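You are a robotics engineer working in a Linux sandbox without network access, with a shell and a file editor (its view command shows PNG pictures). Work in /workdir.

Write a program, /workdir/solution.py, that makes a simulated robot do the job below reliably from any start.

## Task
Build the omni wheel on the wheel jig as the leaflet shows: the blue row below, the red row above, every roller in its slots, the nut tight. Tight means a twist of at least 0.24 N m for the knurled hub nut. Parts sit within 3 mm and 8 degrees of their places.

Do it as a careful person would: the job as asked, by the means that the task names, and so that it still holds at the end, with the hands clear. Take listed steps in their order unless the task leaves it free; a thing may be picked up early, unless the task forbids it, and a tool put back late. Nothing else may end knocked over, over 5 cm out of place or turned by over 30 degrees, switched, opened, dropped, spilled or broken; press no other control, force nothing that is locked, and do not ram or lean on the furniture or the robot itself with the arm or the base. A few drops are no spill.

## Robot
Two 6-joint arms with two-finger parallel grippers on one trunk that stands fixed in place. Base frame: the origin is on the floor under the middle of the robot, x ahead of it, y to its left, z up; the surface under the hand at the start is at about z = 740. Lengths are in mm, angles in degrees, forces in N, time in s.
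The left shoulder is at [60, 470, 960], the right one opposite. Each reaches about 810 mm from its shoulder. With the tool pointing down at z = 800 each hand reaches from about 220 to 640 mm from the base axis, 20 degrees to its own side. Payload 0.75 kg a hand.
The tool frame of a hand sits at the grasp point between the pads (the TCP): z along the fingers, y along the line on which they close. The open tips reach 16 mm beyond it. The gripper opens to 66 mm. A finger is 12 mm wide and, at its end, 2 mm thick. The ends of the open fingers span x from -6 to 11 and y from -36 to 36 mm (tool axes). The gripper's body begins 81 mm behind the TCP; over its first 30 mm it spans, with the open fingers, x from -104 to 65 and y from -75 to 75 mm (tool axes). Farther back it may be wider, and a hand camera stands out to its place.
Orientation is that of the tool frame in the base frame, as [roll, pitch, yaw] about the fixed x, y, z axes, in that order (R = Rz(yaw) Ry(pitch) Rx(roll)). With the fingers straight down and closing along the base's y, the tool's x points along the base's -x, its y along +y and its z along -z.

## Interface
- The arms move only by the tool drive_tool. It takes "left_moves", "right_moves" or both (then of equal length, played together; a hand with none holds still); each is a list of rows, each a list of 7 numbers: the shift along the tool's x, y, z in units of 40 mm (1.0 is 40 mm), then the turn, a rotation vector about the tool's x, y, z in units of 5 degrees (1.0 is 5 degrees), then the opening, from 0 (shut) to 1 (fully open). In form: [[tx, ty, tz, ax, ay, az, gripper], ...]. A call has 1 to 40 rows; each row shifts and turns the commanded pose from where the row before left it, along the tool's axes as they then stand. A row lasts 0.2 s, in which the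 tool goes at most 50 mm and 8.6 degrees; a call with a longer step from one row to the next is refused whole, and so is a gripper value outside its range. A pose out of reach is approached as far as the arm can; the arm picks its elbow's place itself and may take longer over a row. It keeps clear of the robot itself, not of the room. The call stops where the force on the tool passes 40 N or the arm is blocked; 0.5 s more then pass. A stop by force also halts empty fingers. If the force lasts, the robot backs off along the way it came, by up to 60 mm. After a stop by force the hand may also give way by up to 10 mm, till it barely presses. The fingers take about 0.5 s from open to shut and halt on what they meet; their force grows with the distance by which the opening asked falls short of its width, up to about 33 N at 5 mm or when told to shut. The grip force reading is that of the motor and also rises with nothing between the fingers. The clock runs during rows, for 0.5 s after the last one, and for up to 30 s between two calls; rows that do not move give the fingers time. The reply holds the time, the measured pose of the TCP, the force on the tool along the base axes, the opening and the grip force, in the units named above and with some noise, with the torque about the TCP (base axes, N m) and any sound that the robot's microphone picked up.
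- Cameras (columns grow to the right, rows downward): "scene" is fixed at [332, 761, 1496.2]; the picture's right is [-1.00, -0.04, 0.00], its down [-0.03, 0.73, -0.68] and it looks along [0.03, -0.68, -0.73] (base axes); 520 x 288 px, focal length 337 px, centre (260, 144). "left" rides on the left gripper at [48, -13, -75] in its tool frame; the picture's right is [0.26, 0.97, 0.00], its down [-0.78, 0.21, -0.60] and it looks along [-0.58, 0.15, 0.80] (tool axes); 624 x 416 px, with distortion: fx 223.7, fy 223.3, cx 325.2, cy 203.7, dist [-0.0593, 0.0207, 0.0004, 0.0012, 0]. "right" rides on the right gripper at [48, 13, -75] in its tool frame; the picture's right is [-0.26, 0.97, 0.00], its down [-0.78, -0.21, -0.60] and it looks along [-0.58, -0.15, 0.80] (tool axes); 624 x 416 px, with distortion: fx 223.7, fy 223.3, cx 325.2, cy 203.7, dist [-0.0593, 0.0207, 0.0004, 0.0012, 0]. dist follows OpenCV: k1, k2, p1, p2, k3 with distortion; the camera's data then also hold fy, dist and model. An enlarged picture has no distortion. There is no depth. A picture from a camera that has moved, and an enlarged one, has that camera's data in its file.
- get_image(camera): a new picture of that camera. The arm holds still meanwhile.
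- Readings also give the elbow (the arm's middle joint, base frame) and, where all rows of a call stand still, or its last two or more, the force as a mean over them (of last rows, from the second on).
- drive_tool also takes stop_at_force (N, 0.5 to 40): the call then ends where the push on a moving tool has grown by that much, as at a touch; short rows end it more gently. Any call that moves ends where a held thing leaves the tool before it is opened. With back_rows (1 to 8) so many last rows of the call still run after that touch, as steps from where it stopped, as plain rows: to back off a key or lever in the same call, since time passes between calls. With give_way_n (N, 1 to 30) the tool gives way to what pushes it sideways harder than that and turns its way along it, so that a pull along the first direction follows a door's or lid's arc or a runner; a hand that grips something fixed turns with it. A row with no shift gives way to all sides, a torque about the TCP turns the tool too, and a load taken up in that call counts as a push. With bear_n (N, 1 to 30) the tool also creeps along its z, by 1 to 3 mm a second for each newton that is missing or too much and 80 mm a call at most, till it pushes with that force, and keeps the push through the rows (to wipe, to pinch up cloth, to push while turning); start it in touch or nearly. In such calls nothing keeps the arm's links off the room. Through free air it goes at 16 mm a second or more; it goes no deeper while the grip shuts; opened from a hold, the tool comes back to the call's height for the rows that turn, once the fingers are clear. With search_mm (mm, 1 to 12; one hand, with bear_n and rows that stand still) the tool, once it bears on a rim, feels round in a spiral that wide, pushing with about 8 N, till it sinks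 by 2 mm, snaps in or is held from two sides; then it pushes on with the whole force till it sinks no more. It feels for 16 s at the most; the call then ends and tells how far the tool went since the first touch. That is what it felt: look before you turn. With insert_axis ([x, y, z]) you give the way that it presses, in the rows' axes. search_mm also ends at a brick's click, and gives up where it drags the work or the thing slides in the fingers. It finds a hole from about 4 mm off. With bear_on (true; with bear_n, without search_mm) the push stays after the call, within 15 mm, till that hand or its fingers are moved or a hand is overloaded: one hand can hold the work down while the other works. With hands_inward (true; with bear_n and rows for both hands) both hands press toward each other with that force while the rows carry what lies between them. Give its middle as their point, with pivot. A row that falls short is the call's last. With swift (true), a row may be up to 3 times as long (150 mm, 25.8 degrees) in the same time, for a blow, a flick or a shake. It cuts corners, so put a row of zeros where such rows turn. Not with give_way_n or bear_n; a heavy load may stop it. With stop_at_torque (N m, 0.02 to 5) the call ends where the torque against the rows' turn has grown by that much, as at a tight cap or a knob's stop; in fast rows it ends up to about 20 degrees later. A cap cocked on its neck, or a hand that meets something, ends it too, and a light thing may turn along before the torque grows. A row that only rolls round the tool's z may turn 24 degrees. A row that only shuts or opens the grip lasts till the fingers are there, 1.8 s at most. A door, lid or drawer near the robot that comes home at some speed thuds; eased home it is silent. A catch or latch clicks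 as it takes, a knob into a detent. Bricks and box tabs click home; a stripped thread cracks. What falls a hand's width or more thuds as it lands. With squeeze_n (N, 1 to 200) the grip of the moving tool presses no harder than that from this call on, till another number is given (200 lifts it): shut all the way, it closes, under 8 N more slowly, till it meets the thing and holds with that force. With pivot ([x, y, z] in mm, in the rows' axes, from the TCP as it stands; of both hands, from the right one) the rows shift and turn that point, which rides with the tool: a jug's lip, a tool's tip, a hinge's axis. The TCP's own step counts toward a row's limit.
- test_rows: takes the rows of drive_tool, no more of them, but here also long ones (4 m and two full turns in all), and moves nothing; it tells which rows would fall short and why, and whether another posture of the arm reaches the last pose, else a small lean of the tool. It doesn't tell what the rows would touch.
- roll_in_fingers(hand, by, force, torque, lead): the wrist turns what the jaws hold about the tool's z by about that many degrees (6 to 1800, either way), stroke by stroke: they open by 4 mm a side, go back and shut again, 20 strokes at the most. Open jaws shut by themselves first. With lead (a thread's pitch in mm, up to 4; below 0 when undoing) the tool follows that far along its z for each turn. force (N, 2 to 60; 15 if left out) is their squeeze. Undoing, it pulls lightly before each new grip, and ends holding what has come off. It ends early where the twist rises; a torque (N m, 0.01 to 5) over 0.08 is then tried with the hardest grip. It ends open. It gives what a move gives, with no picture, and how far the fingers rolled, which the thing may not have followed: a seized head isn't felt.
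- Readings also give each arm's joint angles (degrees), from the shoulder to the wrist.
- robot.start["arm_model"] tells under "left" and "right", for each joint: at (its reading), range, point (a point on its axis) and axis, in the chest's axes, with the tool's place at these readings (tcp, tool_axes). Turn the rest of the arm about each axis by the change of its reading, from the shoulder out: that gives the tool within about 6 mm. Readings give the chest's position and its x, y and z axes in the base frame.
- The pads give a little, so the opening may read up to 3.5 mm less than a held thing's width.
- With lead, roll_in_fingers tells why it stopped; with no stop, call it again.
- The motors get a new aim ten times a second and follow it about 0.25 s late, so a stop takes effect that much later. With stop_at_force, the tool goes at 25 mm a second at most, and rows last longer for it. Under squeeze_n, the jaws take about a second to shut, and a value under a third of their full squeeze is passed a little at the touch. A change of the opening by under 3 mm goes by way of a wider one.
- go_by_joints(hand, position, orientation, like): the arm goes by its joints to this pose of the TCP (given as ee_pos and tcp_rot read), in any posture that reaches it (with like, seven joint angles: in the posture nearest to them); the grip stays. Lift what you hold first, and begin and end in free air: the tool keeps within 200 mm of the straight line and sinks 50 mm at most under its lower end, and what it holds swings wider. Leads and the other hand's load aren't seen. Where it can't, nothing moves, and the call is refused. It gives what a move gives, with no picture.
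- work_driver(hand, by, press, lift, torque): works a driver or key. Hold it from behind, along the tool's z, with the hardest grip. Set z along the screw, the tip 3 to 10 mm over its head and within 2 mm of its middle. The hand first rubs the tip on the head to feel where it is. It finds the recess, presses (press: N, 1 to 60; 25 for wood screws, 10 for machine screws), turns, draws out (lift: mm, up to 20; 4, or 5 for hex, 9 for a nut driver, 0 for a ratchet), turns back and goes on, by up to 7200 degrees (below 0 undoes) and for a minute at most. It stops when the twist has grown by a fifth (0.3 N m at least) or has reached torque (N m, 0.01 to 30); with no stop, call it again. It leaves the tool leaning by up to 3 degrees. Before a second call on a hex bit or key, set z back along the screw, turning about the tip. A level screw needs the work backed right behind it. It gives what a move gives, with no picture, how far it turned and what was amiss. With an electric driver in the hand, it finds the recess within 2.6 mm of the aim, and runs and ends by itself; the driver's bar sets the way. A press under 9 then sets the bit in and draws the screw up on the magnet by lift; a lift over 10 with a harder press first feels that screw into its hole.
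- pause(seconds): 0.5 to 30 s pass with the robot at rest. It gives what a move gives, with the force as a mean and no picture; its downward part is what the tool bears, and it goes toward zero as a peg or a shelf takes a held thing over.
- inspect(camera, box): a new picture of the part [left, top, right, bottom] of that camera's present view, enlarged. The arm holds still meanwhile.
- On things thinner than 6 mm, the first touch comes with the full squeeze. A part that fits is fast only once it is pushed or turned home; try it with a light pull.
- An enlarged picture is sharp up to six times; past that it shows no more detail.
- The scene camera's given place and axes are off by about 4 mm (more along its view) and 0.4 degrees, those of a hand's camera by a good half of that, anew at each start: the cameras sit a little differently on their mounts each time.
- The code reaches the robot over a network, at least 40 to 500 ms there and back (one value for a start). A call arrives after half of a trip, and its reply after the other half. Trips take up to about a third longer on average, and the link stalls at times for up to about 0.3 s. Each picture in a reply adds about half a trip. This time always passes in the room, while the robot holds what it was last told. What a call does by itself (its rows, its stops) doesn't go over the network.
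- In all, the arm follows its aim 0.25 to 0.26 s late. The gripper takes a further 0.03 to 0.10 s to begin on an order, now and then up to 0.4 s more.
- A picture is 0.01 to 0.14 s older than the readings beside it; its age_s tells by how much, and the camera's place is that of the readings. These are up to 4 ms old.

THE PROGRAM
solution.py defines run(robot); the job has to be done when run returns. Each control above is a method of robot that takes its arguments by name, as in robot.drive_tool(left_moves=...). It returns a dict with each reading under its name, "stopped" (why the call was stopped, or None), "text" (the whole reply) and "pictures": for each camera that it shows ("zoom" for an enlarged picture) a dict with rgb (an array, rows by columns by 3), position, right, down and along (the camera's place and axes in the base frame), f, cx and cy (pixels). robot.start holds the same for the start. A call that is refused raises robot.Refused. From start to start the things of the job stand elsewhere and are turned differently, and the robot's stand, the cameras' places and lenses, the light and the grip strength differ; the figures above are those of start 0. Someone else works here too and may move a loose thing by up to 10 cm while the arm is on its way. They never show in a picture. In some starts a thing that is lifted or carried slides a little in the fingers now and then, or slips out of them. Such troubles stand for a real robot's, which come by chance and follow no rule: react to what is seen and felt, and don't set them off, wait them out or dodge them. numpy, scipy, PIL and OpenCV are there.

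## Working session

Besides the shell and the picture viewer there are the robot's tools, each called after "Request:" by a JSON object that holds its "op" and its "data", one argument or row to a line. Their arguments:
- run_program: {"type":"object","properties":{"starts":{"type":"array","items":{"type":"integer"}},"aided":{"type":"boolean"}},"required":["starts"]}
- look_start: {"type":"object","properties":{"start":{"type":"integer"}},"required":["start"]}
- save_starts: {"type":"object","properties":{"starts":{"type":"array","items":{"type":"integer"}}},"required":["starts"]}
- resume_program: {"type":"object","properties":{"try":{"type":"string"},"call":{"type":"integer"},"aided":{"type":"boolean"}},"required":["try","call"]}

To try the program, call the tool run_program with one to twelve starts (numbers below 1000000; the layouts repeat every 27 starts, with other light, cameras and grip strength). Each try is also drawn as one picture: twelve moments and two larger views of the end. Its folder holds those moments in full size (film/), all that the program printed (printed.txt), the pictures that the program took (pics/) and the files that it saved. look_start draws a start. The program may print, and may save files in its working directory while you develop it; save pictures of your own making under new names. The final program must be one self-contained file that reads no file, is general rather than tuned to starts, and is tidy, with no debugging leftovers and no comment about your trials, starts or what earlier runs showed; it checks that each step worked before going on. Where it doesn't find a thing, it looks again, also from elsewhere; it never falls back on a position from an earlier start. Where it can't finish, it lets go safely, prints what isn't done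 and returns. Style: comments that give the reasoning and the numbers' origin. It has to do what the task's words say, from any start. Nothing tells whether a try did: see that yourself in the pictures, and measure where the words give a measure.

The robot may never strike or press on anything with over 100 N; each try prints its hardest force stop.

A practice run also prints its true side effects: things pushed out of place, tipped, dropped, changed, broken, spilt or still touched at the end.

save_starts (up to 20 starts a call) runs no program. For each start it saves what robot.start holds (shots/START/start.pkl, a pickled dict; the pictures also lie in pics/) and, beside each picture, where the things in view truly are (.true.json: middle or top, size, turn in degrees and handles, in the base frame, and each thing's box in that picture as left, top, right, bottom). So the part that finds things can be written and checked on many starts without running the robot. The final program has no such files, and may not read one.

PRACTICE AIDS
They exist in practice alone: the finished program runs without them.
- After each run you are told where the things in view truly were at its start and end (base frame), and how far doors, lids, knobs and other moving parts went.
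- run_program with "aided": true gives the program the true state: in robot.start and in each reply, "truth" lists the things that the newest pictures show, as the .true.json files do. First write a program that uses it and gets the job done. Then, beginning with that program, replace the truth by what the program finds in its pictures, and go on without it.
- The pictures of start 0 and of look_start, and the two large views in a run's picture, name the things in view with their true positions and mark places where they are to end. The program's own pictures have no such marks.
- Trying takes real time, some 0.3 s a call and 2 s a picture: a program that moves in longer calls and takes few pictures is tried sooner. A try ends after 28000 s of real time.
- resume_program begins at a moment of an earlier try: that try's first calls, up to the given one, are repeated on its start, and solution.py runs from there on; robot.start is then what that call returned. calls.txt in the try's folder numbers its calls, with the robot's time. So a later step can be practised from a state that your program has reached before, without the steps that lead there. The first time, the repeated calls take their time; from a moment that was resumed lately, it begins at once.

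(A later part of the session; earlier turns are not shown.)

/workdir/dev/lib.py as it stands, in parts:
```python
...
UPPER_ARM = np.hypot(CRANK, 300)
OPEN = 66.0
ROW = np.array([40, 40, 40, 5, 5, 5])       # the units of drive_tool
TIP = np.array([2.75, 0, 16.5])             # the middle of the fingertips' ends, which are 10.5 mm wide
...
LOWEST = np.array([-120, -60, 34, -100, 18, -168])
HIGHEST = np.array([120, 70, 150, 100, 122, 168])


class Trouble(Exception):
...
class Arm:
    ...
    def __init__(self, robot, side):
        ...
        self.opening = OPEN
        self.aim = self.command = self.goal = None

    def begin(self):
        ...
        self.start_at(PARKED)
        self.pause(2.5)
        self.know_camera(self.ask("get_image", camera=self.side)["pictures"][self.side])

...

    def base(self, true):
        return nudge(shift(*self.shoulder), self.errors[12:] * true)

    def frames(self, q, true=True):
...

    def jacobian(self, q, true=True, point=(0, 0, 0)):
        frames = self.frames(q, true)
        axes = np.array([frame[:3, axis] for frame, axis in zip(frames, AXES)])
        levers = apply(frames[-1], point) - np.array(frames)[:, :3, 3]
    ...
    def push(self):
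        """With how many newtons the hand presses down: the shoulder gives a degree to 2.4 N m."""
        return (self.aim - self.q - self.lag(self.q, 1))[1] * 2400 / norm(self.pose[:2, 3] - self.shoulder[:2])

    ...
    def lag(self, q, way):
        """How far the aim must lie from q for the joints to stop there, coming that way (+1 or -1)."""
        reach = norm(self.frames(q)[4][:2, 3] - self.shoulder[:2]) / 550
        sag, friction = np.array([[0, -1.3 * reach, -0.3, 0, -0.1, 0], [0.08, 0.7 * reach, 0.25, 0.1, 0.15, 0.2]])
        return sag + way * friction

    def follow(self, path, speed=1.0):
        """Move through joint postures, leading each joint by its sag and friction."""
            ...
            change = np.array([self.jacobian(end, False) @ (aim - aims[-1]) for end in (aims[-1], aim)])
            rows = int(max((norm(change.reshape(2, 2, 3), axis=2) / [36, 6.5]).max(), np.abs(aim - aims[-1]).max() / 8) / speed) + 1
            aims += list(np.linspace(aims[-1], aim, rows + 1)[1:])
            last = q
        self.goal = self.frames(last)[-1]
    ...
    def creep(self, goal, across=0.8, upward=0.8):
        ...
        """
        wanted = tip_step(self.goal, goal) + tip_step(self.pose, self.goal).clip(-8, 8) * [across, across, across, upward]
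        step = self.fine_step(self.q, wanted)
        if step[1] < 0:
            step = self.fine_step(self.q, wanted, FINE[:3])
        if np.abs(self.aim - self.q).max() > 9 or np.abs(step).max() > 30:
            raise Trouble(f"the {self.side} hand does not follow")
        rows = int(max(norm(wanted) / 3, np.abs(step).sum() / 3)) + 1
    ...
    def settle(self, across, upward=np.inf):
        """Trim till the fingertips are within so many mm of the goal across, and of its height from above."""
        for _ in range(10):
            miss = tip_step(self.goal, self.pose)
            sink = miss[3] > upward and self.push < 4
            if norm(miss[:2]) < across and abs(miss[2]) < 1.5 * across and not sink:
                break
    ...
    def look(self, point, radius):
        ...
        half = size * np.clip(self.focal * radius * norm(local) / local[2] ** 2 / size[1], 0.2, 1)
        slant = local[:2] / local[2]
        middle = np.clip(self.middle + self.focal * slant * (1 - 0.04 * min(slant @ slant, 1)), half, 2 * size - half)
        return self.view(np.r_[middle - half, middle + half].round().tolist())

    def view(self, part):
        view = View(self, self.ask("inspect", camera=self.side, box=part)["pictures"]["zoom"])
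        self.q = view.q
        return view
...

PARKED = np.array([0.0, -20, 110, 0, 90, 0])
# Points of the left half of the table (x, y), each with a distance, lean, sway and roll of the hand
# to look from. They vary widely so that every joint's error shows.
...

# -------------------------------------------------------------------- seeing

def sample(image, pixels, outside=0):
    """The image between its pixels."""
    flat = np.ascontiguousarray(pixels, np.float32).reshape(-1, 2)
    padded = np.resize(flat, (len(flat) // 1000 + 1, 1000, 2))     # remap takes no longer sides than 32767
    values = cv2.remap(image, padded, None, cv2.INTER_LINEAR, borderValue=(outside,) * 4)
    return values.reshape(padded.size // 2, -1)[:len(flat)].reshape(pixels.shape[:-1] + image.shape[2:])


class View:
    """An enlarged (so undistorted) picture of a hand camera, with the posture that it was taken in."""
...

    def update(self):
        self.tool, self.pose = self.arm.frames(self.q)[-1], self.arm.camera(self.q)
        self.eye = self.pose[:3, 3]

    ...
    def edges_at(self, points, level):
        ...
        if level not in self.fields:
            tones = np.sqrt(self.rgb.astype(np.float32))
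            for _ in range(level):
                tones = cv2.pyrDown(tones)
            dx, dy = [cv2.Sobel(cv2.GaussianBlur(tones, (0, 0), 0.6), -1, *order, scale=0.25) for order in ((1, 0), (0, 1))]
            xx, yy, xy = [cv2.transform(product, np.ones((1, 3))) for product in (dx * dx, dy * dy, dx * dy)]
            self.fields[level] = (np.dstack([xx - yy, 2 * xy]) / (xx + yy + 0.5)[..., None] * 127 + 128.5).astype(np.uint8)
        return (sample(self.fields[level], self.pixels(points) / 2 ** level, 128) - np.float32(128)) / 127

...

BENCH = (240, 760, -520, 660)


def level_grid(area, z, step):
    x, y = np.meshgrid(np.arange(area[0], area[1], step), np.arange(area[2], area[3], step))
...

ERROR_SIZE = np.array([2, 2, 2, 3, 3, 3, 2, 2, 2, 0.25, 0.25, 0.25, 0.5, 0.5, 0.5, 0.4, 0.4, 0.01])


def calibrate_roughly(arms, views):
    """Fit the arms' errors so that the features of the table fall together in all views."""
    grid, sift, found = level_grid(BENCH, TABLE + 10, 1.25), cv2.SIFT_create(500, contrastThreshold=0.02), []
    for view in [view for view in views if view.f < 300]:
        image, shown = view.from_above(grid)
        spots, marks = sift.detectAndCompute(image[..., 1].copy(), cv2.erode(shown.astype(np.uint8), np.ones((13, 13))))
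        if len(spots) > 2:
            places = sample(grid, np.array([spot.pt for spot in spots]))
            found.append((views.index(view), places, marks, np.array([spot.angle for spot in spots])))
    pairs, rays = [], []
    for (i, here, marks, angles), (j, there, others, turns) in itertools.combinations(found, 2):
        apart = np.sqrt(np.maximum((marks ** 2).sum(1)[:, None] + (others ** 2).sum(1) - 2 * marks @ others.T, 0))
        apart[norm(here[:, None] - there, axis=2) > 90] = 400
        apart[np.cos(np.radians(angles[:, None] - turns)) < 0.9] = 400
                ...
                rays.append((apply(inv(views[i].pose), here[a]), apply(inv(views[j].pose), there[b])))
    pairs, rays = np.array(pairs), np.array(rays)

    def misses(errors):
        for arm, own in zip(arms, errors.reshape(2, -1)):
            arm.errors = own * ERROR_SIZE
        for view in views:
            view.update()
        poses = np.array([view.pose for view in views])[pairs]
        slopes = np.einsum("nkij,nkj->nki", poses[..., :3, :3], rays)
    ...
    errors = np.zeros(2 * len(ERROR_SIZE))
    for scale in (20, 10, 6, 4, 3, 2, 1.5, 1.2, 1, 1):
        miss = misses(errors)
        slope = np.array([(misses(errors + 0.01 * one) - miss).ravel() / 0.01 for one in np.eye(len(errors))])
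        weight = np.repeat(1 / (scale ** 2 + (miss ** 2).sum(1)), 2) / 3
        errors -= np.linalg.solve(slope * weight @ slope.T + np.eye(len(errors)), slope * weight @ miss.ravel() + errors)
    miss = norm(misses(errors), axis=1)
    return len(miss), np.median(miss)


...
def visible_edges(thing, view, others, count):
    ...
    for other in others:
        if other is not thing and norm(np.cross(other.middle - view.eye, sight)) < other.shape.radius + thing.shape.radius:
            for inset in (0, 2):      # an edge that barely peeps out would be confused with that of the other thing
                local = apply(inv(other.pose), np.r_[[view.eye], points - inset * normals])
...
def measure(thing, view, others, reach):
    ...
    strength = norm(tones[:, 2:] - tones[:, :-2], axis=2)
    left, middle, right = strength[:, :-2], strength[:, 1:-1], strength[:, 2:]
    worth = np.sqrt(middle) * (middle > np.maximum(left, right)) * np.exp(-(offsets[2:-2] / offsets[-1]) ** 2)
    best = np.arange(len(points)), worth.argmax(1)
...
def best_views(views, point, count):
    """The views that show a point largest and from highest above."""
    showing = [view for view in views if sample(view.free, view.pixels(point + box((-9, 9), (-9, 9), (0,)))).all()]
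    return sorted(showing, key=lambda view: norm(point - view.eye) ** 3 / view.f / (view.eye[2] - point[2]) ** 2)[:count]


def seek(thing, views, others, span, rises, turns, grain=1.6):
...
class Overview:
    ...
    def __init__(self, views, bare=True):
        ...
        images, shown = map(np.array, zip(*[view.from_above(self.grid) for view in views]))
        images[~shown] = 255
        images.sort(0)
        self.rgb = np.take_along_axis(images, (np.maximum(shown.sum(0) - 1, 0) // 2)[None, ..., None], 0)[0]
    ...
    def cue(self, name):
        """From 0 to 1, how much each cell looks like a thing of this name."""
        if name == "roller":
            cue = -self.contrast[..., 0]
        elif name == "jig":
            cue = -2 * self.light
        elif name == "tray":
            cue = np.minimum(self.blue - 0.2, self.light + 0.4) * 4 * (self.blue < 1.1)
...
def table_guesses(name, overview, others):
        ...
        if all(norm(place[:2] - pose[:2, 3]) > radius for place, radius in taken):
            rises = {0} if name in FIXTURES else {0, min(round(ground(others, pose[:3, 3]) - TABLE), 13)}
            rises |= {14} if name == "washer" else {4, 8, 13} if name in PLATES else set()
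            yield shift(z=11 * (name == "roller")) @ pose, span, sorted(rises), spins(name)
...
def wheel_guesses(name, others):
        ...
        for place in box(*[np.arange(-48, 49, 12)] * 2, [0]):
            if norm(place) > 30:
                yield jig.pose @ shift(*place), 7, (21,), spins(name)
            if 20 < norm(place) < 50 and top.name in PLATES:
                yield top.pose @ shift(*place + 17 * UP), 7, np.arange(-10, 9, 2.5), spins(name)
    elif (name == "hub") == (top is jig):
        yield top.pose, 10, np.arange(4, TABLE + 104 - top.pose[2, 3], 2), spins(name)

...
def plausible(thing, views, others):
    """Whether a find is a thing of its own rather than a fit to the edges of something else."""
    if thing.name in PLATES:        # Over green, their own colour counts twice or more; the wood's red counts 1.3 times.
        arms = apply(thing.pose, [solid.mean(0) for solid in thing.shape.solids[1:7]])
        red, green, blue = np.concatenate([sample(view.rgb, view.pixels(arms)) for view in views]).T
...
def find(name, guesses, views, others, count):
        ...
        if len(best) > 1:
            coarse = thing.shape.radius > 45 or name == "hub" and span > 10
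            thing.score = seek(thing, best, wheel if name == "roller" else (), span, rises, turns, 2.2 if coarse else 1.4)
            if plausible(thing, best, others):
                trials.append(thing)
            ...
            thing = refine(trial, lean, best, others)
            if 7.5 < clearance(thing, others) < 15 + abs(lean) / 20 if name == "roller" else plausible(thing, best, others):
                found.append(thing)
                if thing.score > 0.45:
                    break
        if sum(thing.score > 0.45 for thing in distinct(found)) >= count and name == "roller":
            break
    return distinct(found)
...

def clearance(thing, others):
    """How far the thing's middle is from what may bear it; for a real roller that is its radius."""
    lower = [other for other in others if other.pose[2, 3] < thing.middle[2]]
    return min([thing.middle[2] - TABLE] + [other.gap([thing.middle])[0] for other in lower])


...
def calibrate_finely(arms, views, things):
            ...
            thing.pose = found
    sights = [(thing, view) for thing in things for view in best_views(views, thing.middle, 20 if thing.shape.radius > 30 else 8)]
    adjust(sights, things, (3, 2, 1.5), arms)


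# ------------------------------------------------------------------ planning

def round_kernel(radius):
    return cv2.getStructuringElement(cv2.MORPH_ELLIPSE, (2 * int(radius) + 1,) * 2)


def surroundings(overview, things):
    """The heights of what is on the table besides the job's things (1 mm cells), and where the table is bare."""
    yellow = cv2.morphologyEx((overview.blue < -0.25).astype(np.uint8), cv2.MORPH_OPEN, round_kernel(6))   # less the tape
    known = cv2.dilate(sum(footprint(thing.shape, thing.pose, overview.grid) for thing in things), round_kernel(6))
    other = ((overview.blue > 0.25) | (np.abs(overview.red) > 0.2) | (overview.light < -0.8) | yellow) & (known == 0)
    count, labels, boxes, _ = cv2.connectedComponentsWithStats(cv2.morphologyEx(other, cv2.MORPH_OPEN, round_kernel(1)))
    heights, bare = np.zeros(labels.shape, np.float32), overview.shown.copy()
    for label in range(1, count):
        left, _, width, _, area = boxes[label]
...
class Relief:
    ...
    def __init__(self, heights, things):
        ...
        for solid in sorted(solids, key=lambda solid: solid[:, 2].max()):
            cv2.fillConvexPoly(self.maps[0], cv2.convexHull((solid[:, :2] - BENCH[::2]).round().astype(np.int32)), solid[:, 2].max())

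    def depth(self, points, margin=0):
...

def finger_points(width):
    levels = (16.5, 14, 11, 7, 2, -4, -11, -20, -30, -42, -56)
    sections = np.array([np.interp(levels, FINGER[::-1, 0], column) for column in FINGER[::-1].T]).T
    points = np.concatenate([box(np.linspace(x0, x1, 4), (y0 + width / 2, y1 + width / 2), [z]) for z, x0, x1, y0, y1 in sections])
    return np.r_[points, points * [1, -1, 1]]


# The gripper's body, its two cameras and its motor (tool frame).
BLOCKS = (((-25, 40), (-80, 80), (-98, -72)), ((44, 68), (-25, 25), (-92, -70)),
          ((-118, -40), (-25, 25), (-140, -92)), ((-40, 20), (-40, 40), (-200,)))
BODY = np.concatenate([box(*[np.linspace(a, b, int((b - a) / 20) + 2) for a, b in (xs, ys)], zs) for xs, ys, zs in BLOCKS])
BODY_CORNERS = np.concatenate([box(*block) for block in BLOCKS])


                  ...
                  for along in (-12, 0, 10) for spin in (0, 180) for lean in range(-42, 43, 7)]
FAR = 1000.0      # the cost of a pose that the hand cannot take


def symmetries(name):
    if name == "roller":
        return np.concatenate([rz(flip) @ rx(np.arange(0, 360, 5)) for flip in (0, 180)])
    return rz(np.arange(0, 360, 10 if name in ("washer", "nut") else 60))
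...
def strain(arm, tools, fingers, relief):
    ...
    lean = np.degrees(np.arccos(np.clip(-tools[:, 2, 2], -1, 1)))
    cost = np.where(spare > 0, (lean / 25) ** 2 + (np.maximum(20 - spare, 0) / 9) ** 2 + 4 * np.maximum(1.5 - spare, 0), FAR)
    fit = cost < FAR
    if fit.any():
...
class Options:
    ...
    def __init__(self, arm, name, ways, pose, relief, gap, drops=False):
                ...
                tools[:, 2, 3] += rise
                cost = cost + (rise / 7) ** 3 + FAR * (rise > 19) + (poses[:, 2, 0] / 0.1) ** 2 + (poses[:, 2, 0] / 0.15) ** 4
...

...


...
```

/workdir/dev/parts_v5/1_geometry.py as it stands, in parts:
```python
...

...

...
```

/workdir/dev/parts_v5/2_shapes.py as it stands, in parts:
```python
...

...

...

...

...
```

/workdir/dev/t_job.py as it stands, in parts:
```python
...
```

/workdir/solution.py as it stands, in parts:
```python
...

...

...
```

```bash
cd /workdir && python3 - <<'E'
exec(open('dev/ed.py').read())
G='parts/1_geometry.py';S='parts/2_shapes.py'
sub(G,'''"""Builds the omni wheel on its jig."""
''','''"""Builds the omni wheel on its jig, in the leaflet's order.

The hub goes into the jig's socket. Onto it go the blue disc, six rollers and the blue cover, then
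the same in red, the washer and the nut, which is turned till its twist is measured to be enough.

The readings are off by degrees, and the parts fit within a millimetre. So the program
1. looks at the table from many postures, and fits the arms' errors and the things' poses together;
2. plans each move on a height map of what it has seen, by way of a rest on the table where no
   single grasp suits both ends;
3. looks at a part before taking it, in the fingers, and in its seat before going on;
4. where a check fails, sets down what it holds, looks for the part anew and repeats the step.
"""
''')
sub(G,'''TABLE = 740.0
UP = np.array([0.0, 0.0, 1.0])
DICE = np.random.default_rng(0)
''','''TABLE = 740.0                       # the table's height, as the task gives it
UP = np.array([0.0, 0.0, 1.0])
DICE = np.random.default_rng(0)     # varies a look or a grasp that has to be repeated
''')
sub(S,'''    def __init__(self, solids, rims=()):
        planes, self.first, edges = [], [], []
''','''    def __init__(self, solids, rims=()):
        planes, self.first, edges = [], [], []      # an edge: its two ends and the normals of its two faces
''')
sub(S,'''        sharp = [n1 @ n2 < 0.6 for _, _, n1, n2 in edges]
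''','''        sharp = [n1 @ n2 < 0.6 for _, _, n1, n2 in edges]       # a hexagon's edge shows, that of a facet does not
''')
sub(S,'''# A finger's cross-sections from the tip back: z, x from and to, y from and to beyond the opening.
''','''# A finger's cross-sections from the tip back, as the hand's own camera shows them:
# z, x from and to, y from and to beyond the opening.
''')

# ---- arm
sub(A,'''OPEN = 66.0
''','''OPEN = 66.0                                 # the gripper's widest opening
''')
sub(A,'''HIGHEST = np.array([120, 70, 150, 100, 122, 168])
''','''HIGHEST = np.array([120, 70, 150, 100, 122, 168])
PARKED = np.array([0.0, -20, 110, 0, 90, 0])        # high up and drawn in, out of the other arm's way
''')
sub(A,'''PARKED = np.array([0.0, -20, 110, 0, 90, 0])
# Points''','''# Points''')
sub(A,'''        self.aim = self.command = self.goal = None
''','''        # The commanded joint angles and tool pose, and the true pose that they are meant to bring about.
        self.aim = self.command = self.goal = None
        self.reply = self.q = self.width = self.mount = self.focal = self.middle = None
''')
sub(A,'''        self.pause(2.5)
''','''        self.pause(2.5)     # till the soft joints have come to rest
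''')
sub(A,'''    def base(self, true):
''','''    def base(self, true):
        """The shoulder's pose: as it is, or as the robot takes it to be."""
''')
sub(A,'''    def jacobian(self, q, true=True, point=(0, 0, 0)):
''','''    def jacobian(self, q, true=True, point=(0, 0, 0)):
        """How a point of the tool shifts, and how the tool turns, for a degree of each joint."""
''')
sub(A,'''        """With how many newtons the hand presses down: the shoulder gives a degree to 2.4 N m."""
''','''        """With how many newtons the hand presses down, from the shoulder's give of a degree to 2.4 N m.

        The force reading would not do, as the friction of all the joints shows in it.
        """
''')
sub(A,'''        """How far the aim must lie from q for the joints to stop there, coming that way (+1 or -1)."""
''','''        """How far the aim must lie from q for the joints to stop there, coming that way (+1 or -1).

        Sag and friction are the mean and half the difference of what a joint falls short by when it comes
        from either side. The shoulder's grow with its load, and are given for a wrist 550 mm out.
        """
''')
sub(A,'''            rows = int(max((norm(change.reshape(2, 2, 3), axis=2) / [36, 6.5]).max(), np.abs(aim - aims[-1]).max() / 8) / speed) + 1
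            aims += list(np.linspace(aims[-1], aim, rows + 1)[1:])
''','''            rows = max((norm(change.reshape(2, 2, 3), axis=2) / [36, 6.5]).max(), np.abs(aim - aims[-1]).max() / 8)
            aims += list(np.linspace(aims[-1], aim, int(rows / speed) + 2)[1:])
''')
sub(A,'''        wanted = tip_step(self.goal, goal) + tip_step(self.pose, self.goal).clip(-8, 8) * [across, across, across, upward]
''','''        miss = tip_step(self.pose, self.goal).clip(-8, 8)
        wanted = tip_step(self.goal, goal) + miss * [across, across, across, upward]
''')
sub(A,'''        if np.abs(self.aim - self.q).max() > 9 or np.abs(step).max() > 30:
''','''        if np.abs(self.aim - self.q).max() > 9 or np.abs(step).max() > 30:      # a free joint trails by 2 degrees
''')
sub(A,'''        """Trim till the fingertips are within so many mm of the goal across, and of its height from above."""
''','''        """Trim till the fingertips are within so many mm of the goal across, and of its height from above.

        The wrist sticks and slips by some 0.5 mm at each move, so there is no use in asking for less than 0.8.
        """
''')
sub(A,'''        slant = local[:2] / local[2]
''','''        slant = local[:2] / local[2]        # the box is given in the plain picture, which the lens draws in by 4 %
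''')
sub(A,'''    def view(self, part):
        view = View(self, self.ask("inspect", camera=self.side, box=part)["pictures"]["zoom"])
''','''    def view(self, frame):
        view = View(self, self.ask("inspect", camera=self.side, box=frame)["pictures"]["zoom"])
''')

# ---- vision
sub(V,'''# -------------------------------------------------------------------- seeing

''','''# -------------------------------------------------------------------- seeing
# A thing is found by laying its shape's outline on the pictures' edges. Some of its edges always
# lack contrast, so a true fit agrees to between 0.4 and 0.85, a black roller among black things
# or behind the fingers to half of that, and an outline on the bare table to less than 0.1.
CLEAR, GOOD, FAIR, FAINT, TRACE = 0.45, 0.4, 0.25, 0.2, 0.12
BENCH = (240, 760, -520, 660)       # the part of the table that the hands can reach: x from and to, y from and to
# The likely sizes of an arm's errors, in degrees and mm, after the task's figures.
ERROR_SIZE = np.array([2, 2, 2, 3, 3, 3, 2, 2, 2, 0.25, 0.25, 0.25, 0.5, 0.5, 0.5, 0.4, 0.4, 0.01])


''')
sub(V,'''BENCH = (240, 760, -520, 660)


def level_grid''','''def level_grid''')
sub(V,'''ERROR_SIZE = np.array([2, 2, 2, 3, 3, 3, 2, 2, 2, 0.25, 0.25, 0.25, 0.5, 0.5, 0.5, 0.4, 0.4, 0.01])


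def calibrate_roughly(arms, views):
    """Fit the arms' errors so that the features of the table fall together in all views."""
    grid, sift, found = level_grid(BENCH, TABLE + 10, 1.25), cv2.SIFT_create(500, contrastThreshold=0.02), []
    for view in [view for view in views if view.f < 300]:
        image, shown = view.from_above(grid)
        spots, marks = sift.detectAndCompute(image[..., 1].copy(), cv2.erode(shown.astype(np.uint8), np.ones((13, 13))))
        if len(spots) > 2:
            places = sample(grid, np.array([spot.pt for spot in spots]))
            found.append((views.index(view), places, marks, np.array([spot.angle for spot in spots])))
    pairs, rays = [], []
    for (i, here, marks, angles), (j, there, others, turns) in itertools.combinations(found, 2):
        apart = np.sqrt(np.maximum((marks ** 2).sum(1)[:, None] + (others ** 2).sum(1) - 2 * marks @ others.T, 0))
''','''def shared_features(views):
    """The features of the table that show in two views: the views' numbers, and the rays in their cameras' frames."""
    grid, sift, found = level_grid(BENCH, TABLE + 10, 1.25), cv2.SIFT_create(500, contrastThreshold=0.02), []
    for number, view in enumerate(views):
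        image, shown = view.from_above(grid)
        spots, marks = sift.detectAndCompute(image[..., 1].copy(), cv2.erode(shown.astype(np.uint8), np.ones((13, 13))))
        if len(spots) > 2:
            places = sample(grid, np.array([spot.pt for spot in spots]))
            found.append((number, places, marks, np.array([spot.angle for spot in spots])))
    pairs, rays = [], []
    for (i, here, marks, angles), (j, there, others, turns) in itertools.combinations(found, 2):
        apart = np.sqrt(np.maximum((marks ** 2).sum(1)[:, None] + (others ** 2).sum(1) - 2 * marks @ others.T, 0))
        # Errors of up to 6 degrees put two views of one feature less than 90 mm and 25 degrees apart.
''')
sub(V,'''    pairs, rays = np.array(pairs), np.array(rays)

    def misses''','''    return np.array(pairs, int).reshape(-1, 2), np.reshape(rays, (-1, 2, 3))


def calibrate_roughly(arms, views):
    """Fit the arms' errors so that the features of the table fall together in all the wide views."""
    wide = [view for view in views if view.f < 300]
    pairs, rays = shared_features(wide)

    def misses''')
sub(V,"poses = np.array([view.pose for view in views])[pairs]","poses = np.array([view.pose for view in wide])[pairs]")
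sub(V,'''    for scale in (20, 10, 6, 4, 3, 2, 1.5, 1.2, 1, 1):
''','''    for scale in (20, 10, 6, 4, 3, 2, 1.5, 1.2, 1, 1):      # pairs that miss by more mm than this lose their weight
''')
sub(V,'''        errors -= np.linalg.solve(slope * weight @ slope.T + np.eye(len(errors)), slope * weight @ miss.ravel() + errors)
    miss = norm(misses(errors), axis=1)
    return len(miss), np.median(miss)
''','''        matrix = slope * weight @ slope.T + np.eye(len(errors))
        errors -= np.linalg.solve(matrix, slope * weight @ miss.ravel() + errors)
    adopt(errors)
''')
sub(V,'''    def misses(errors):
        for arm, own in zip(arms, errors.reshape(2, -1)):
            arm.errors = own * ERROR_SIZE
        for view in views:
            view.update()
''','''    def adopt(errors):
        for arm, own in zip(arms, errors.reshape(2, -1)):
            arm.errors = own * ERROR_SIZE
        for view in views:
            view.update()

    def misses(errors):
        adopt(errors)
''')
sub(V,'''            dx, dy = [cv2.Sobel(cv2.GaussianBlur(tones, (0, 0), 0.6), -1, *order, scale=0.25) for order in ((1, 0), (0, 1))]
            xx, yy, xy = [cv2.transform(product, np.ones((1, 3))) for product in (dx * dx, dy * dy, dx * dy)]
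            self.fields[level] = (np.dstack([xx - yy, 2 * xy]) / (xx + yy + 0.5)[..., None] * 127 + 128.5).astype(np.uint8)
''','''            tones = cv2.GaussianBlur(tones, (0, 0), 0.6)
            dx, dy = [cv2.Sobel(tones, -1, *order, scale=0.25) for order in ((1, 0), (0, 1))]
            xx, yy, xy = [cv2.transform(product, np.ones((1, 3))) for product in (dx * dx, dy * dy, dx * dy)]
            field = np.dstack([xx - yy, 2 * xy]) / (xx + yy + 0.5)[..., None]       # the 0.5 mutes the grain
            self.fields[level] = (field * 127 + 128.5).astype(np.uint8)
''')
sub(V,'''            tones = np.sqrt(self.rgb.astype(np.float32))
''','''            tones = np.sqrt(self.rgb.astype(np.float32))        # the root brings out edges between dark things
''')
sub(V,'''    def update(self):
''','''    def update(self):
        """Follow a change in the arm's calibration."""
''')
sub(V,'''        if other is not thing and norm(np.cross(other.middle - view.eye, sight)) < other.shape.radius + thing.shape.radius:
''','''        beside = norm(np.cross(other.middle - view.eye, sight))
        if other is not thing and beside < other.shape.radius + thing.shape.radius:
''')
sub(V,'''    left, middle, right = strength[:, :-2], strength[:, 1:-1], strength[:, 2:]
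''','''    # Of the peaks along each line take a strong and near one; a parabola places it between the samples.
    left, middle, right = strength[:, :-2], strength[:, 1:-1], strength[:, 2:]
''')
sub(V,'''    showing = [view for view in views if sample(view.free, view.pixels(point + box((-9, 9), (-9, 9), (0,)))).all()]
    return sorted(showing, key=lambda view: norm(point - view.eye) ** 3 / view.f / (view.eye[2] - point[2]) ** 2)[:count]
''','''    showing = [view for view in views if sample(view.free, view.pixels(point + box((-9, 9), (-9, 9), (0,)))).all()]
    showing.sort(key=lambda view: norm(point - view.eye) ** 3 / view.f / (view.eye[2] - point[2]) ** 2)
    return showing[:count]
''')
sub(V,'''        images[~shown] = 255
''','''        np.copyto(images, 255, where=~shown[..., None])     # what a view does not show sorts last
''')
sub(V,'''        """From 0 to 1, how much each cell looks like a thing of this name."""
''','''        """From 0 to 1, how much each cell looks like a thing of this name.

        Rollers and jig are black, tray and board are grey (so bluer than wood, but less so than the
        blue plates), and the metal parts differ from their ground in brightness or in hue.
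        """
''')
sub(V,'''            rises = {0} if name in FIXTURES else {0, min(round(ground(others, pose[:3, 3]) - TABLE), 13)}
''','''            # The washer's stand is 14 mm high; a plate lies on its post at 13 mm, or has slid off it.
            rises = {0} if name in FIXTURES else {0, min(round(ground(others, pose[:3, 3]) - TABLE), 13)}
''')
sub(V,'''            if norm(place) > 30:
''','''            if norm(place) > 30:                                # on the jig's plate, beside the socket
''')
sub(V,'''            if 20 < norm(place) < 50 and top.name in PLATES:
''','''            if 20 < norm(place) < 50 and top.name in PLATES:    # on the top plate, or partly in its pockets
''')
sub(V,'''    elif (name == "hub") == (top is jig):
''','''    elif (name == "hub") == (top is jig):                       # on the wheel's axis, at any height
''')
sub(V,'''    if thing.name in PLATES:        # Over green, their own colour counts twice or more; the wood's red counts 1.3 times.
''','''    # A plate's own colour is at least twice as bright as its green; the wood's red is 1.3 times as bright.
    if thing.name in PLATES:
''')
sub(V,'''            coarse = thing.shape.radius > 45 or name == "hub" and span > 10
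            thing.score = seek(thing, best, wheel if name == "roller" else (), span, rises, turns, 2.2 if coarse else 1.4)
''','''            grain = 2.2 if thing.shape.radius > 45 or name == "hub" and span > 10 else 1.4
            thing.score = seek(thing, best, wheel if name == "roller" else (), span, rises, turns, grain)
''')
sub(V,'''            if 7.5 < clearance(thing, others) < 15 + abs(lean) / 20 if name == "roller" else plausible(thing, best, others):
                found.append(thing)
                if thing.score > 0.45:
                    break
        if sum(thing.score > 0.45 for thing in distinct(found)) >= count and name == "roller":
''','''            if borne(thing, others, lean) if name == "roller" else plausible(thing, best, others):
                found.append(thing)
                if thing.score > CLEAR:
                    break
        if sum(thing.score > CLEAR for thing in distinct(found)) >= count and name == "roller":
''')
sub(V,'''def clearance(thing, others):
    """How far the thing's middle is from what may bear it; for a real roller that is its radius."""
    lower = [other for other in others if other.pose[2, 3] < thing.middle[2]]
    return min([thing.middle[2] - TABLE] + [other.gap([thing.middle])[0] for other in lower])
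''','''def borne(roller, others, lean):
    """Whether a roller's centre lies its radius of 11 mm from something below it, give or take 4; on its pin, more."""
    lower = [other for other in others if other.pose[2, 3] < roller.middle[2]]
    clearance = min([roller.middle[2] - TABLE] + [other.gap([roller.middle])[0] for other in lower])
    return 7.5 < clearance < 15 + abs(lean) / 20
''')
sub(V,'''    sights = [(thing, view) for thing in things for view in best_views(views, thing.middle, 20 if thing.shape.radius > 30 else 8)]
''','''    sights = [(thing, view) for thing in things
              for view in best_views(views, thing.middle, 20 if thing.shape.radius > 30 else 8)]
''')

# ---- plan
sub(P,'''# ------------------------------------------------------------------ planning

''','''# ------------------------------------------------------------------ planning
# Costs only rank the choices: a hand that leans by 25 degrees costs 1, a snug grasp about 10.
FAR = 1000.0                    # the cost of a pose that the hand cannot take
WIDE_GAP, NARROW_GAP = 11, 5    # how much wider than a part the fingers open: to take it, and to let it go


''')
sub(P,'''FAR = 1000.0      # the cost of a pose that the hand cannot take
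''','')
sub(P,'''WIDE_GAP, NARROW_GAP = 11, 5


def rests''','def rests')
sub(P,'''    """The heights of what is on the table besides the job's things (1 mm cells), and where the table is bare."""
    yellow = cv2.morphologyEx((overview.blue < -0.25).astype(np.uint8), cv2.MORPH_OPEN, round_kernel(6))   # less the tape
''','''    """The heights of what is on the table besides the job's things (1 mm cells), and where the table is bare.

    Whatever differs from the wood in colour is taken to be 45 mm high, as a hand tool may be,
    except for narrow strips of yellow: they are the tape that marks the work place.
    """
    yellow = cv2.morphologyEx((overview.blue < -0.25).astype(np.uint8), cv2.MORPH_OPEN, round_kernel(6))
''')
sub(P,'''            cv2.fillConvexPoly(self.maps[0], cv2.convexHull((solid[:, :2] - BENCH[::2]).round().astype(np.int32)), solid[:, 2].max())
''','''            outline = cv2.convexHull((solid[:, :2] - BENCH[::2]).round().astype(np.int32))
            cv2.fillConvexPoly(self.maps[0], outline, solid[:, 2].max())
''')
sub(P,'''def finger_points(width):
''','''def finger_points(width):
    """Points on both fingers at this opening, the closer together the nearer the tips."""
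''')
sub(P,'''    points = np.concatenate([box(np.linspace(x0, x1, 4), (y0 + width / 2, y1 + width / 2), [z]) for z, x0, x1, y0, y1 in sections])
''','''    points = np.concatenate([box(np.linspace(x0, x1, 4), (y0 + width / 2, y1 + width / 2), [z])
                             for z, x0, x1, y0, y1 in sections])
''')
sub(P,'''# The gripper's body, its two cameras and its motor (tool frame).
''','''# The gripper's body, its two cameras and its motor (tool frame), after the task's figures and the scene camera.
''')
sub(P,'''BODY = np.concatenate([box(*[np.linspace(a, b, int((b - a) / 20) + 2) for a, b in (xs, ys)], zs) for xs, ys, zs in BLOCKS])
''','''BODY = np.concatenate([box(*[np.linspace(a, b, int((b - a) / 20) + 2) for a, b in (xs, ys)], zs)
                       for xs, ys, zs in BLOCKS])
''')
sub(P,'''def symmetries(name):
''','''def symmetries(name):
    """The turns that leave a part as it was."""
''')
sub(P,'''    cost = np.where(spare > 0, (lean / 25) ** 2 + (np.maximum(20 - spare, 0) / 9) ** 2 + 4 * np.maximum(1.5 - spare, 0), FAR)
''','''    cost = (lean / 25) ** 2 + (np.maximum(20 - spare, 0) / 9) ** 2 + 4 * np.maximum(1.5 - spare, 0)
    cost = np.where(spare > 0, cost, FAR)
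''')
sub(P,'''                cost = cost + (rise / 7) ** 3 + FAR * (rise > 19) + (poses[:, 2, 0] / 0.1) ** 2 + (poses[:, 2, 0] / 0.15) ** 4
''','''                slant = poses[:, 2, 0]
                cost = cost + (rise / 7) ** 3 + FAR * (rise > 19) + (slant / 0.1) ** 2 + (slant / 0.15) ** 4
''')
sub(P,'''    """Joint postures from here to the goal, raised by the shoulder as far as hand and load need to pass."""
''','''    """Joint postures from here to the goal, raised by the shoulder as far as hand and load need to pass.

    They keep 16 mm to the side and 14 mm above, as the moving hand trails and sags by a centimetre.
    """
''')
sub(P,'''    need = np.minimum(np.maximum.accumulate(need), np.maximum.accumulate(need[::-1])[::-1])
''','''    need = np.minimum(np.maximum.accumulate(need), np.maximum.accumulate(need[::-1])[::-1])     # a single arch
''')
sub(P,'''        cost[1:] += FAR * (np.abs(np.diff(arm.joints(nut @ ways), axis=0)).max(1) > 30)
''','''        cost[1:] += FAR * (np.abs(np.diff(arm.joints(nut @ ways), axis=0)).max(1) > 30)     # a joint would jump
''')
E
grep -n "0\.[0-9]" parts/6_job.py | grep -v "note(" | grep -n "score\|agreement\|observe\|gather\|admit\|fits"
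```

```text
5:94:        part.score = agreement(part, views, self.things, 0.5)[0]
6:96:        return part.score > (0.2 if part.name == "roller" else 0.4)
7:104:            if place is not None and all(thing.score < 0.45 for thing in finds):
8:107:            if self.lack(thing.name) and thing.score > max(sure, 0.13):
9:109:            elif self.lack(thing.name) and thing.score > 0.12 and all(norm(thing.middle - other.middle) > 2 for other in self.doubtful):
10:112:                self.admit_doubtful(0.42)
11:122:    def admit_doubtful(self, least=0.3):
12:125:            if thing.score > max(least, 0.4 * (thing.name != "roller")) and self.lack(thing.name) and all(
13:145:            self.gather(["hub", "washer", "nut"], views, overview, 0.45)
14:146:            self.gather(["roller"], views, overview, 0.35)
17:159:        jig.expect(1, 1, 0.5, max(sockets, key=lambda socket: agreement(socket, views, (), 0.8)[0]).pose)
21:184:            if fits[-1][0] > 0.38:
22:187:        self.move_wheel((pose if score > 0.25 else foot @ on_hub) @ inv(top.pose))
25:211:            fits.append((agreement(thing, [view], self.things, 0.5)[0], thing.pose))
26:214:        thing.expect(1, 1, 1, pose if score > 0.25 else before)
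28:234:            fits.append((agreement(part, [view], (), 0.5)[0] - 0.05 * slid, part.pose))
29:235:            if fits[0][0] > 0.4:
30:239:        if score < 0.2:
32:262:        if self.observe(arm, part, 10) < 0.2:
34:265:        if self.observe(arm, part, 3) < 0.1:        # so close, the fingers hide much of it
39:324:                if self.observe(arm, holder, 0) < 0.15:
51:531:                if agreement(part, views, self.things)[0] < 0.2 and not self.examine(part):
```

```bash
cd /workdir && python3 - <<'E'
exec(open('dev/ed.py').read())
sub(P,'''    efforts = [(np.maximum(np.abs(norm(grid[..., :2] - arm.shoulder[:2], axis=2) - 480) - 80, 0) / 70) ** 2 for arm in arms]
''','''    reaches = np.array([norm(grid[..., :2] - arm.shoulder[:2], axis=2) for arm in arms])
    efforts = (np.maximum(np.abs(reaches - 480) - 80, 0) / 70) ** 2
''')
sub(P,'''    for effort, count in ((efforts[0] + efforts[1], 3), (efforts[0], 1), (efforts[1], 1)):
''','''    for effort, count in ((efforts[0] + efforts[1], 3), (efforts[0], 1), (efforts[1], 1)):     # for both hands or one
''')
sub(J,'''SOCKET = shift(z=28) @ rz(30)
POCKETS = rz(np.arange(6) * 60) @ shift(39, 0, 7) @ rz(90)
STEPS = [("hub", "jig", SOCKET)] + [step for name, seat in STACK.items() for step in
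                                    [(name, "hub", seat)] + [("roller", name, pocket) for pocket in POCKETS if "disc" in name]]
THREAD, PITCH = 7.5, 1.5
''','''SOCKET = shift(z=28) @ rz(30)                                   # the hub's seat: 6 mm below the jig's top
POCKETS = rz(np.arange(6) * 60) @ shift(39, 0, 7) @ rz(90)      # the rollers' seats: the floors of a disc's slots
STEPS = [("hub", "jig", SOCKET)] + [
    step for name, seat in STACK.items()
    for step in [(name, "hub", seat)] + [("roller", name, pocket) for pocket in POCKETS if "disc" in name]]
THREAD, PITCH = 7.5, 1.5        # the nut's way down, and its way in one turn
''')
sub(J,'''class Job:
    def __init__(self, robot):
        self.arms = [Arm(robot, "left"), Arm(robot, "right")]
        self.things, self.doubtful, self.steps, self.twist = [], [], list(STEPS), 0
        self.held = self.grasp = self.working = None      # the grasp is the tool's pose in the held part's frame
''','''def sits(part, seat):
    """Whether a part is in its seat, by a little stricter measure than the task's 3 mm and 8 degrees.

    A pin beside its slot lifts a roller by 2.5 mm and tilts it by 9 degrees.
    """
    local = inv(seat) @ part.pose
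    axis = 0 if part.name == "roller" else 2
    askew = np.degrees(np.arccos(min(abs(local[axis, axis]), 1)))
    note(*(("   sits", part.name, local[:3, 3], askew) if norm(local[:3, 3]) < 25 else ()))
    return norm(local[:2, 3]) < 2.8 and -2.5 < local[2, 3] < 2.2 and askew < 7


class Job:
    """What is known of the table and what is left to do. One arm works at a time while the other is parked."""

    def __init__(self, robot):
        self.arms = [Arm(robot, "left"), Arm(robot, "right")]
        self.things, self.doubtful, self.steps, self.twist = [], [], list(STEPS), 0
        self.working = self.held = self.grasp = None      # the grasp is the tool's pose in the held part's frame
''')
s=open(J).read();a=s.rindex('def sits(part, seat):');s=s[:a]+'''def run(robot):
    job = Job(robot)
    for _ in range(3):      # each attempt goes on from where the last one got
        try:
            job.build()
            job.withdraw()
            print(f"The wheel is built; the nut took a twist of {job.twist:.2f} N m.")
            return
        except Exception as trouble:        # whatever has gone wrong, the hand must let go safely
            print(f"Held up: {trouble}.")
            if job.working:
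                job.back_off()
                job.withdraw()
    left = [name for name, _, _ in job.steps] + ["tightening the nut"] * bool(job.twist < TIGHT)
    print(f"Not done: {', '.join(left) or 'seeing that the wheel stands upright on the jig'}.")
''';open(J,'w').write(s)
sub(J,'''    def relief(self, *without):
''','''    def relief(self, *without):
        """The relief of all that is known, less these things and what the hand holds."""
''')
sub(J,'''    def look_around(self, point, distance, radius, count):
''','''    def look_around(self, point, distance, radius, count):
        """So many pictures of what is within a radius of a point, taken by the nearer arm."""
''')
sub(J,'''        group = [thing for thing in self.things if near and (thing.mounted or thing.name == "jig") and thing is not part]
''','''        wheel = [thing for thing in self.things if (thing.mounted or thing.name == "jig") and thing is not part]
''')
sub(J,'''        adjust(list(itertools.product([*group, part], views)), [*self.things, part], (3, 2, 1.2, 0.8))
''','''        adjust(list(itertools.product([*wheel, part] if near else [part], views)), [*self.things, part], CLOSE_FIT)
''')
sub(J,"return part.score > (0.2 if part.name == \"roller\" else 0.4)","return part.score > (FAINT if part.name == \"roller\" else GOOD)")
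sub(J,'''            guesses = [*wheel_guesses(name, self.things), *(table_guesses(name, overview, self.things) if overview else ())]
''','''            guesses = list(wheel_guesses(name, self.things))
            if overview:
                guesses += table_guesses(name, overview, self.things)
''')
sub(J,"all(thing.score < 0.45 for thing in finds)","all(thing.score < CLEAR for thing in finds)")
sub(J,'''            if self.lack(thing.name) and thing.score > max(sure, 0.13):
                self.admit(thing)
            elif self.lack(thing.name) and thing.score > 0.12 and all(norm(thing.middle - other.middle) > 2 for other in self.doubtful):
                self.examine(thing)
                self.doubtful.append(thing)
                self.admit_doubtful(0.42)

    def admit(self, thing):
''','''            if not self.lack(thing.name) or thing.score < TRACE:
                continue
            if thing.score > sure:
                self.admit(thing)
            elif all(norm(thing.middle - other.middle) > 2 for other in self.doubtful):
                self.examine(thing)
                self.doubtful.append(thing)
                self.admit_doubtful((GOOD + CLEAR) / 2)

    def admit(self, thing):
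        """Count a find among the known things, and no longer as clutter. A washer 14 mm up hides its stand."""
''')
sub(J,'''        """A roller on the black jig agrees no better than that plate's corners do, so it has to wait for better finds."""
        for thing in distinct(self.doubtful):
            if thing.score > max(least, 0.4 * (thing.name != "roller")) and self.lack(thing.name) and all(
''','''        """Admit the finds that agreed this well at the close look.

        A roller on the black jig agrees little better than that plate's corners do, so it has to wait for better finds.
        """
        for thing in distinct(self.doubtful):
            if thing.score > max(least, GOOD * (thing.name != "roller")) and self.lack(thing.name) and all(
''')
sub(J,'''(["jig"], ["tray"], ["board"], ["blue disc", "red disc", "blue cover", "red cover"])''','''(["jig"], ["tray"], ["board"], PLATES)''')
sub(J,'''views, overview, 0.45)''','''views, overview, CLEAR)''')
sub(J,'''views, overview, 0.35)''','''views, overview, (FAIR + CLEAR) / 2)''')
sub(J,'''        adjust([(jig, view) for view in views], self.things, (3, 2, 1.2, 0.8))''','''        adjust([(jig, view) for view in views], self.things, CLOSE_FIT)''')
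sub(J,'''adjust([(part, view)], (), (3, 2, 1.2, 0.8))''','''adjust([(part, view)], (), CLOSE_FIT)''')
sub(J,'''adjust([(thing, view)], self.things, (2, 1.2, 0.8))''','''adjust([(thing, view)], self.things, CLOSE_FIT[1:])''')
sub(J,'''for reaches in ((3, 2), (2, 1.2, 0.8)):''','''for reaches in (CLOSE_FIT[:2], CLOSE_FIT[1:]):''')
sub(V,'''BENCH = (240''','''FAR_FIT, CLOSE_FIT = (3, 2, 1.5), (3, 2, 1.2, 0.8)      # how far a fit's rounds look for edges: down to a pixel or two
BENCH = (240''')
sub(V,'''adjust([(thing, view) for view in views], others, (3, 2, 1.5))''','''adjust([(thing, view) for view in views], others, FAR_FIT)''')
sub(V,'''adjust(sights, things, (3, 2, 1.5), arms)''','''adjust(sights, things, FAR_FIT, arms)''')
sub(J,'''        on_hub, others, fits = inv(self.the("hub").pose) @ top.pose, [thing for thing in self.things if thing is not top], []
        tipped = [nudge(foot, np.r_[0, 0, 0.25 * norm(tilt), tilt]) @ on_hub for tilt in box(*[range(-24, 25, 6)] * 2, [0])]
        for poses, spins in (([top.pose], (-3, 0, 3)), (tipped, range(-30, 30, 5))):
            fit = max((Thing(top.name, pose) for pose in poses),
                      key=lambda fit: seek(fit, views, (), 4, (-2, 0, 2, 4), box([0], [0], spins), 2))
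''','''        on_hub, fits = inv(self.the("hub").pose) @ top.pose, []
        others = [thing for thing in self.things if thing is not top]
        # The hub tips over its flange's edge, which raises its middle by a quarter of a mm for each degree.
        tipped = [nudge(foot, np.r_[0, 0, norm(tilt) / 4, tilt]) @ on_hub for tilt in square(range(-24, 25, 6))]
        for poses, turns in (([top.pose], (-3, 0, 3)), (tipped, range(-30, 30, 5))):
            trials = [Thing(top.name, pose) for pose in poses]
            fit = max(trials, key=lambda trial: seek(trial, views, (), 4, (-2, 0, 2, 4), np.outer(turns, UP), 2))
''')
sub(J,"if fits[-1][0] > 0.38:","if fits[-1][0] > GOOD:")
sub(J,"(pose if score > 0.25 else foot @ on_hub)","(pose if score > FAIR else foot @ on_hub)")
sub(J,"pose if score > 0.25 else before","pose if score > FAIR else before")
sub(J,"if fits[0][0] > 0.4:","if fits[0][0] > GOOD:")
sub(J,"        if score < 0.2:","        if score < FAINT:")
sub(J,"self.observe(arm, part, 10) < 0.2:","self.observe(arm, part, 10) < FAINT:")
sub(J,"self.observe(arm, part, 3) < 0.1:        #","self.observe(arm, part, 3) < TRACE:      #")
sub(J,"self.observe(arm, holder, 0) < 0.15:","self.observe(arm, holder, 0) < TRACE:")
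sub(J,'''    def pick(self, part, move):
''','''    def pick(self, part, move):
        """Look at the part on the way down, as someone may have moved it; take it, and look at it in the fingers."""
''')
sub(J,'''        arm.grip(0, 20)
        note("closed"''','''        arm.grip(0, 20)     # ample for parts of a few grams
        note("closed"''')
sub(J,'''        # A roller that is taken askew may turn till the fingers have its barrel or its pins.
''','''        # The pads give by up to 3.5 mm. A roller taken askew may turn till the fingers have its barrel or its pins.
''')
sub(J,'''            outward = unit((part.middle - self.the("jig").middle)[:2]) * self.under_rim(part)      # or it would tip the wheel
''','''            # Lifted from under the rim, it would tip the wheel.
            outward = unit((part.middle - self.the("jig").middle)[:2]) * self.under_rim(part)
''')
sub(J,'''8) + 18)      # off a post or the hub''','''8) + 18)   # off a post or the hub''')
sub(J,'''        aimed, entry = tool @ inv(self.grasp), 0
        if holder and not drops:
            entry = max(apply(holder.pose, holder.shape.corners)[:, 2].max() - aimed[2, 3], 0)
''','''        aimed, entry = tool @ inv(self.grasp), 0
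        if holder and not drops:
            entry = max(apply(holder.pose, holder.shape.corners)[:, 2].max() - aimed[2, 3], 0)
        # The part may slide on the way, so it is looked at once more, as low as the camera has a free sight of it.
''')
sub(J,'''        miss = tip_step(tool, arm.pose)
        return -4.5''','''        miss = tip_step(tool, arm.pose)     # a hub on its socket's rim stands 6 mm too high
        return -4.5''')
sub(J,'''                if self.held and arm.width > 10 and not last:
                    arm.rise(np.clip(self.relief().depth(apply(arm.pose, [TIP]), 12), 0, 70) + 25)
                    arm.start_at(arm.aim)
                    spots = rests(self.arms, self.held, self.future(), self.bare)
''','''                spots = self.held and arm.width > 10 and rests(self.arms, self.held, self.future(), self.bare)
                if spots and not last:
                    arm.rise(np.clip(self.relief().depth(apply(arm.pose, [TIP]), 12), 0, 70) + 25)
                    arm.start_at(arm.aim)
''')
sub(J,'''    def easiest(self, part, relief):
''','''    # ---- building

    def easiest(self, part, relief):
        """Each arm's options for taking a part."""
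''')
sub(J,'''        places = [Options(arm, "roller", grasps("roller"), seat, self.relief(*parts), NARROW_GAP, True) for arm in self.arms]
''','''        relief = self.relief(*parts)
        places = [Options(arm, "roller", grasps("roller"), seat, relief, NARROW_GAP, True) for arm in self.arms]
''')
sub(J,'''            width, height = (33.4, nuts[0].pose[2, 3] - seat[2, 3] + 4) if nuts else (16, 65)
''','''            width, height = (33.4, nuts[0].pose[2, 3] - seat[2, 3] + 4) if nuts else (16, 65)     # the nut or the stud
''')
sub(J,'''                way = between(askew, shift(z=8) @ seat)
                arm.follow([arm.joints(nudge(askew, share * way) @ self.grasp) for share in np.linspace(0.2, 1, 5)], 0.3)
''','''                steps = np.outer(np.linspace(0.2, 1, 5), between(askew, shift(z=8) @ seat))
                arm.follow([arm.joints(nudge(askew, step) @ self.grasp) for step in steps], 0.3)
''')
sub(J,'''    def mount(self, name, holder, seat):
''','''    def mount(self, name, holder, seat):
        """Work at one step till a part of this name has been seen in the seat."""
''')
s=open(J).read();a=s.index('    def tighten(self):');b=s.index('def run(robot):')
s=s[:a]+'''    def tighten(self):
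        """Done is a nut that has taken the twist and is seen down on the washer: a cocked one would resist as well."""
        hub = self.the("hub")
        for _ in range(3):
            if self.lack("nut") or norm(apply(inv(hub.pose), self.the("nut").middle)[:2]) > 4:
                self.mount("nut", hub, STACK["nut"])
            nut = self.the("nut")
            nut.mounted = True
            try:
                self.level_wheel()
                self.screw_down(nut, hub)
            except Trouble as trouble:
                self.recover(trouble)
                self.inspect_wheel()
            if not self.examine(nut):
                self.things.remove(nut)
                self.search("nut", hub.middle)
            elif sits(nut, hub.pose @ STACK["nut"] @ shift(z=-THREAD)) and self.twist > TIGHT:
                return
            self.twist = 0
        raise Trouble("the nut does not get tight")

    def build(self):
        """Do what is left of the job."""
        if len(self.steps) == len(STEPS):
            for arm in self.arms:
                arm.begin()
            self.survey()
            self.inspect_jig()
        while self.steps:
            name, holder, seat = self.steps[0]
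            if name == "hub" and self.lack("roller"):      # it may lie on the jig
                self.search("roller", self.the("jig").middle)
            if name in ("hub", "blue disc"):
                self.clear_jig()
            self.mount(name, self.the(holder), seat)
            del self.steps[0]
        self.tighten()
        self.inspect_wheel()
        self.level_wheel()
        if not self.stands():
            raise Trouble("the wheel stands askew in the jig's socket")

    def withdraw(self):
        """Leave the hands clear of the wheel."""
        for _ in range(3):
            try:
                self.travel(self.working, PARKED, TABLE + 120)
                return
            except Trouble:
                self.back_off()


'''+s[b:];open(J,'w').write(s)
sub(J,"self.things, overview = [], Overview(views[::2])","self.things, self.doubtful, overview = [], [], Overview(views[::2])")
sub(J,"seek(part, views, self.things, 3, [0], box([0], [0], range(-30, 31, 6)), 1.0)","seek(part, views, self.things, 3, [0], np.outer(range(-30, 31, 6), UP), 1.0)")
sub('parts/2_shapes.py','''def rings(''','''def square(steps):
    return box(steps, steps, [0])


def rings(''')
sub('parts/2_shapes.py',"POSTS = box((-63, 63), (-63, 63), (0,))","POSTS = square((-63, 63))")
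sub(V,"box((-9, 9), (-9, 9), (0,))","square((-9, 9))")
sub(V,"box(*[np.arange(-48, 49, 12)] * 2, [0])","square(range(-48, 49, 12))")
sub(V,"box(*[range(-120, 121, 40)] * 2, [0])","square(range(-120, 121, 40))")
sub(V,"box(*[(-20, 0, 20)] * 2, [0])","square((-20, 0, 20))")
sub(V,"box(*[range(-24, 25, 8)] * 2, [0])","square(range(-24, 25, 8))")
sub(V,"box(*[(-28, 0, 28)] * 2, [0])","square((-28, 0, 28))")
sub(V,"box((-tilt, 0, tilt), (-tilt, 0, tilt), [0])","square((-tilt, 0, tilt))")
sub(V,"box([0], [0], (-18, 0, 18))","np.outer((-18, 0, 18), UP)")
E
cat > final.sh <<'E'
#!/bin/bash
# parts -> self-contained solution.py
cd /workdir; cat parts/*.py | grep -v '^\s*note(' > solution.py; python3 -m py_compile solution.py && wc -l solution.py; grep -n "note(\|open(" solution.py; awk 'length($0)>120 {print FILENAME": "FNR": "length($0)}' solution.py
E
chmod +x final.sh; ./final.sh; python3 -m pyflakes solution.py 2>&1 | head; ./build.sh "dev/t_common.py dev/t_job.py"; export OMP_NUM_THREADS=1; (timeout 400 python3 dev/t_dry.py 024_start6 027_start31 > /tmp/dry_b.txt 2>&1 &) ; timeout 400 python3 dev/t_survey.py 027_start18 027_start29 027_start33 024_start10 > /tmp/sur_b.txt 2>&1; sleep 5; cat /tmp/dry_b.txt /tmp/sur_b.txt
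```

```text
1985 solution.py
python3.13: No module named pyflakes
doubtful roller [ 632.92 -306.75  751.57] 0.289093472767309
socket [15.3 52.3] 90.37 [0.0 0.1 0.0 -0.0 0.1 -0.0]
== stroke 782 right 14.78 90 36.00
024_start6 j62 t69 b39 b50 r48 r45 b42 n85 w79 h53 r55 r54 r54 r53 r50 r48 r44 r42 r41 r38 r36 r50 rR19* rL7* hR2 bL3 rL4 rR3 rR5 rL8 rR8 rL9 bL2 rL3 rR8 rR8 rR11* rL4 rR5 rR4 rR16 rL2 wL4 nR3 calls 1027 sim 2717 cpu 72 mem 306 0.383073531962113
doubtful roller [ 686.54 -336.84  752.97] 0.24213531864065413
doubtful roller [484.13 440.82 748.49] 0.1783765381169226
socket [61.9 19.2] 0.31 [-0.1 -0.1 0.1 -0.2 0.3 -0.2]
== stroke 737 right 11.33 105 30.00
027_start31 j71 t68 b42 b54 b51 r49 r47 w80 n73 h49 r58 r57 r56 r55 r54 r53 r46 r45 r38 r37 r50 r50 rR19* rR6* hL5 bR4 rR5 rR7 rL5 rR3 rR3 rR12 bL5 rL10 rR5 rL5 rR3 rR5 rR15 rR9 rL4 wR3 nR1 calls 950 sim 2491 cpu 66 mem 336 0.3837131078396184
027_start18 {} b27 r36 r40 r39 38s 306
027_start29 {'roller': 1} ?r34 ?r23 ?r19 ?r18 ?r17 ?r17 ?r25 ?r18 49s 325
027_start33 {} b38 r40 ?r34 ?r18 ?r17 ?r16 ?r12 r40 48s 325
024_start10 {'roller': 1} b32 r37 r39 r38 ?r34 ?r14 ?r13 ?r13 47s 325
```

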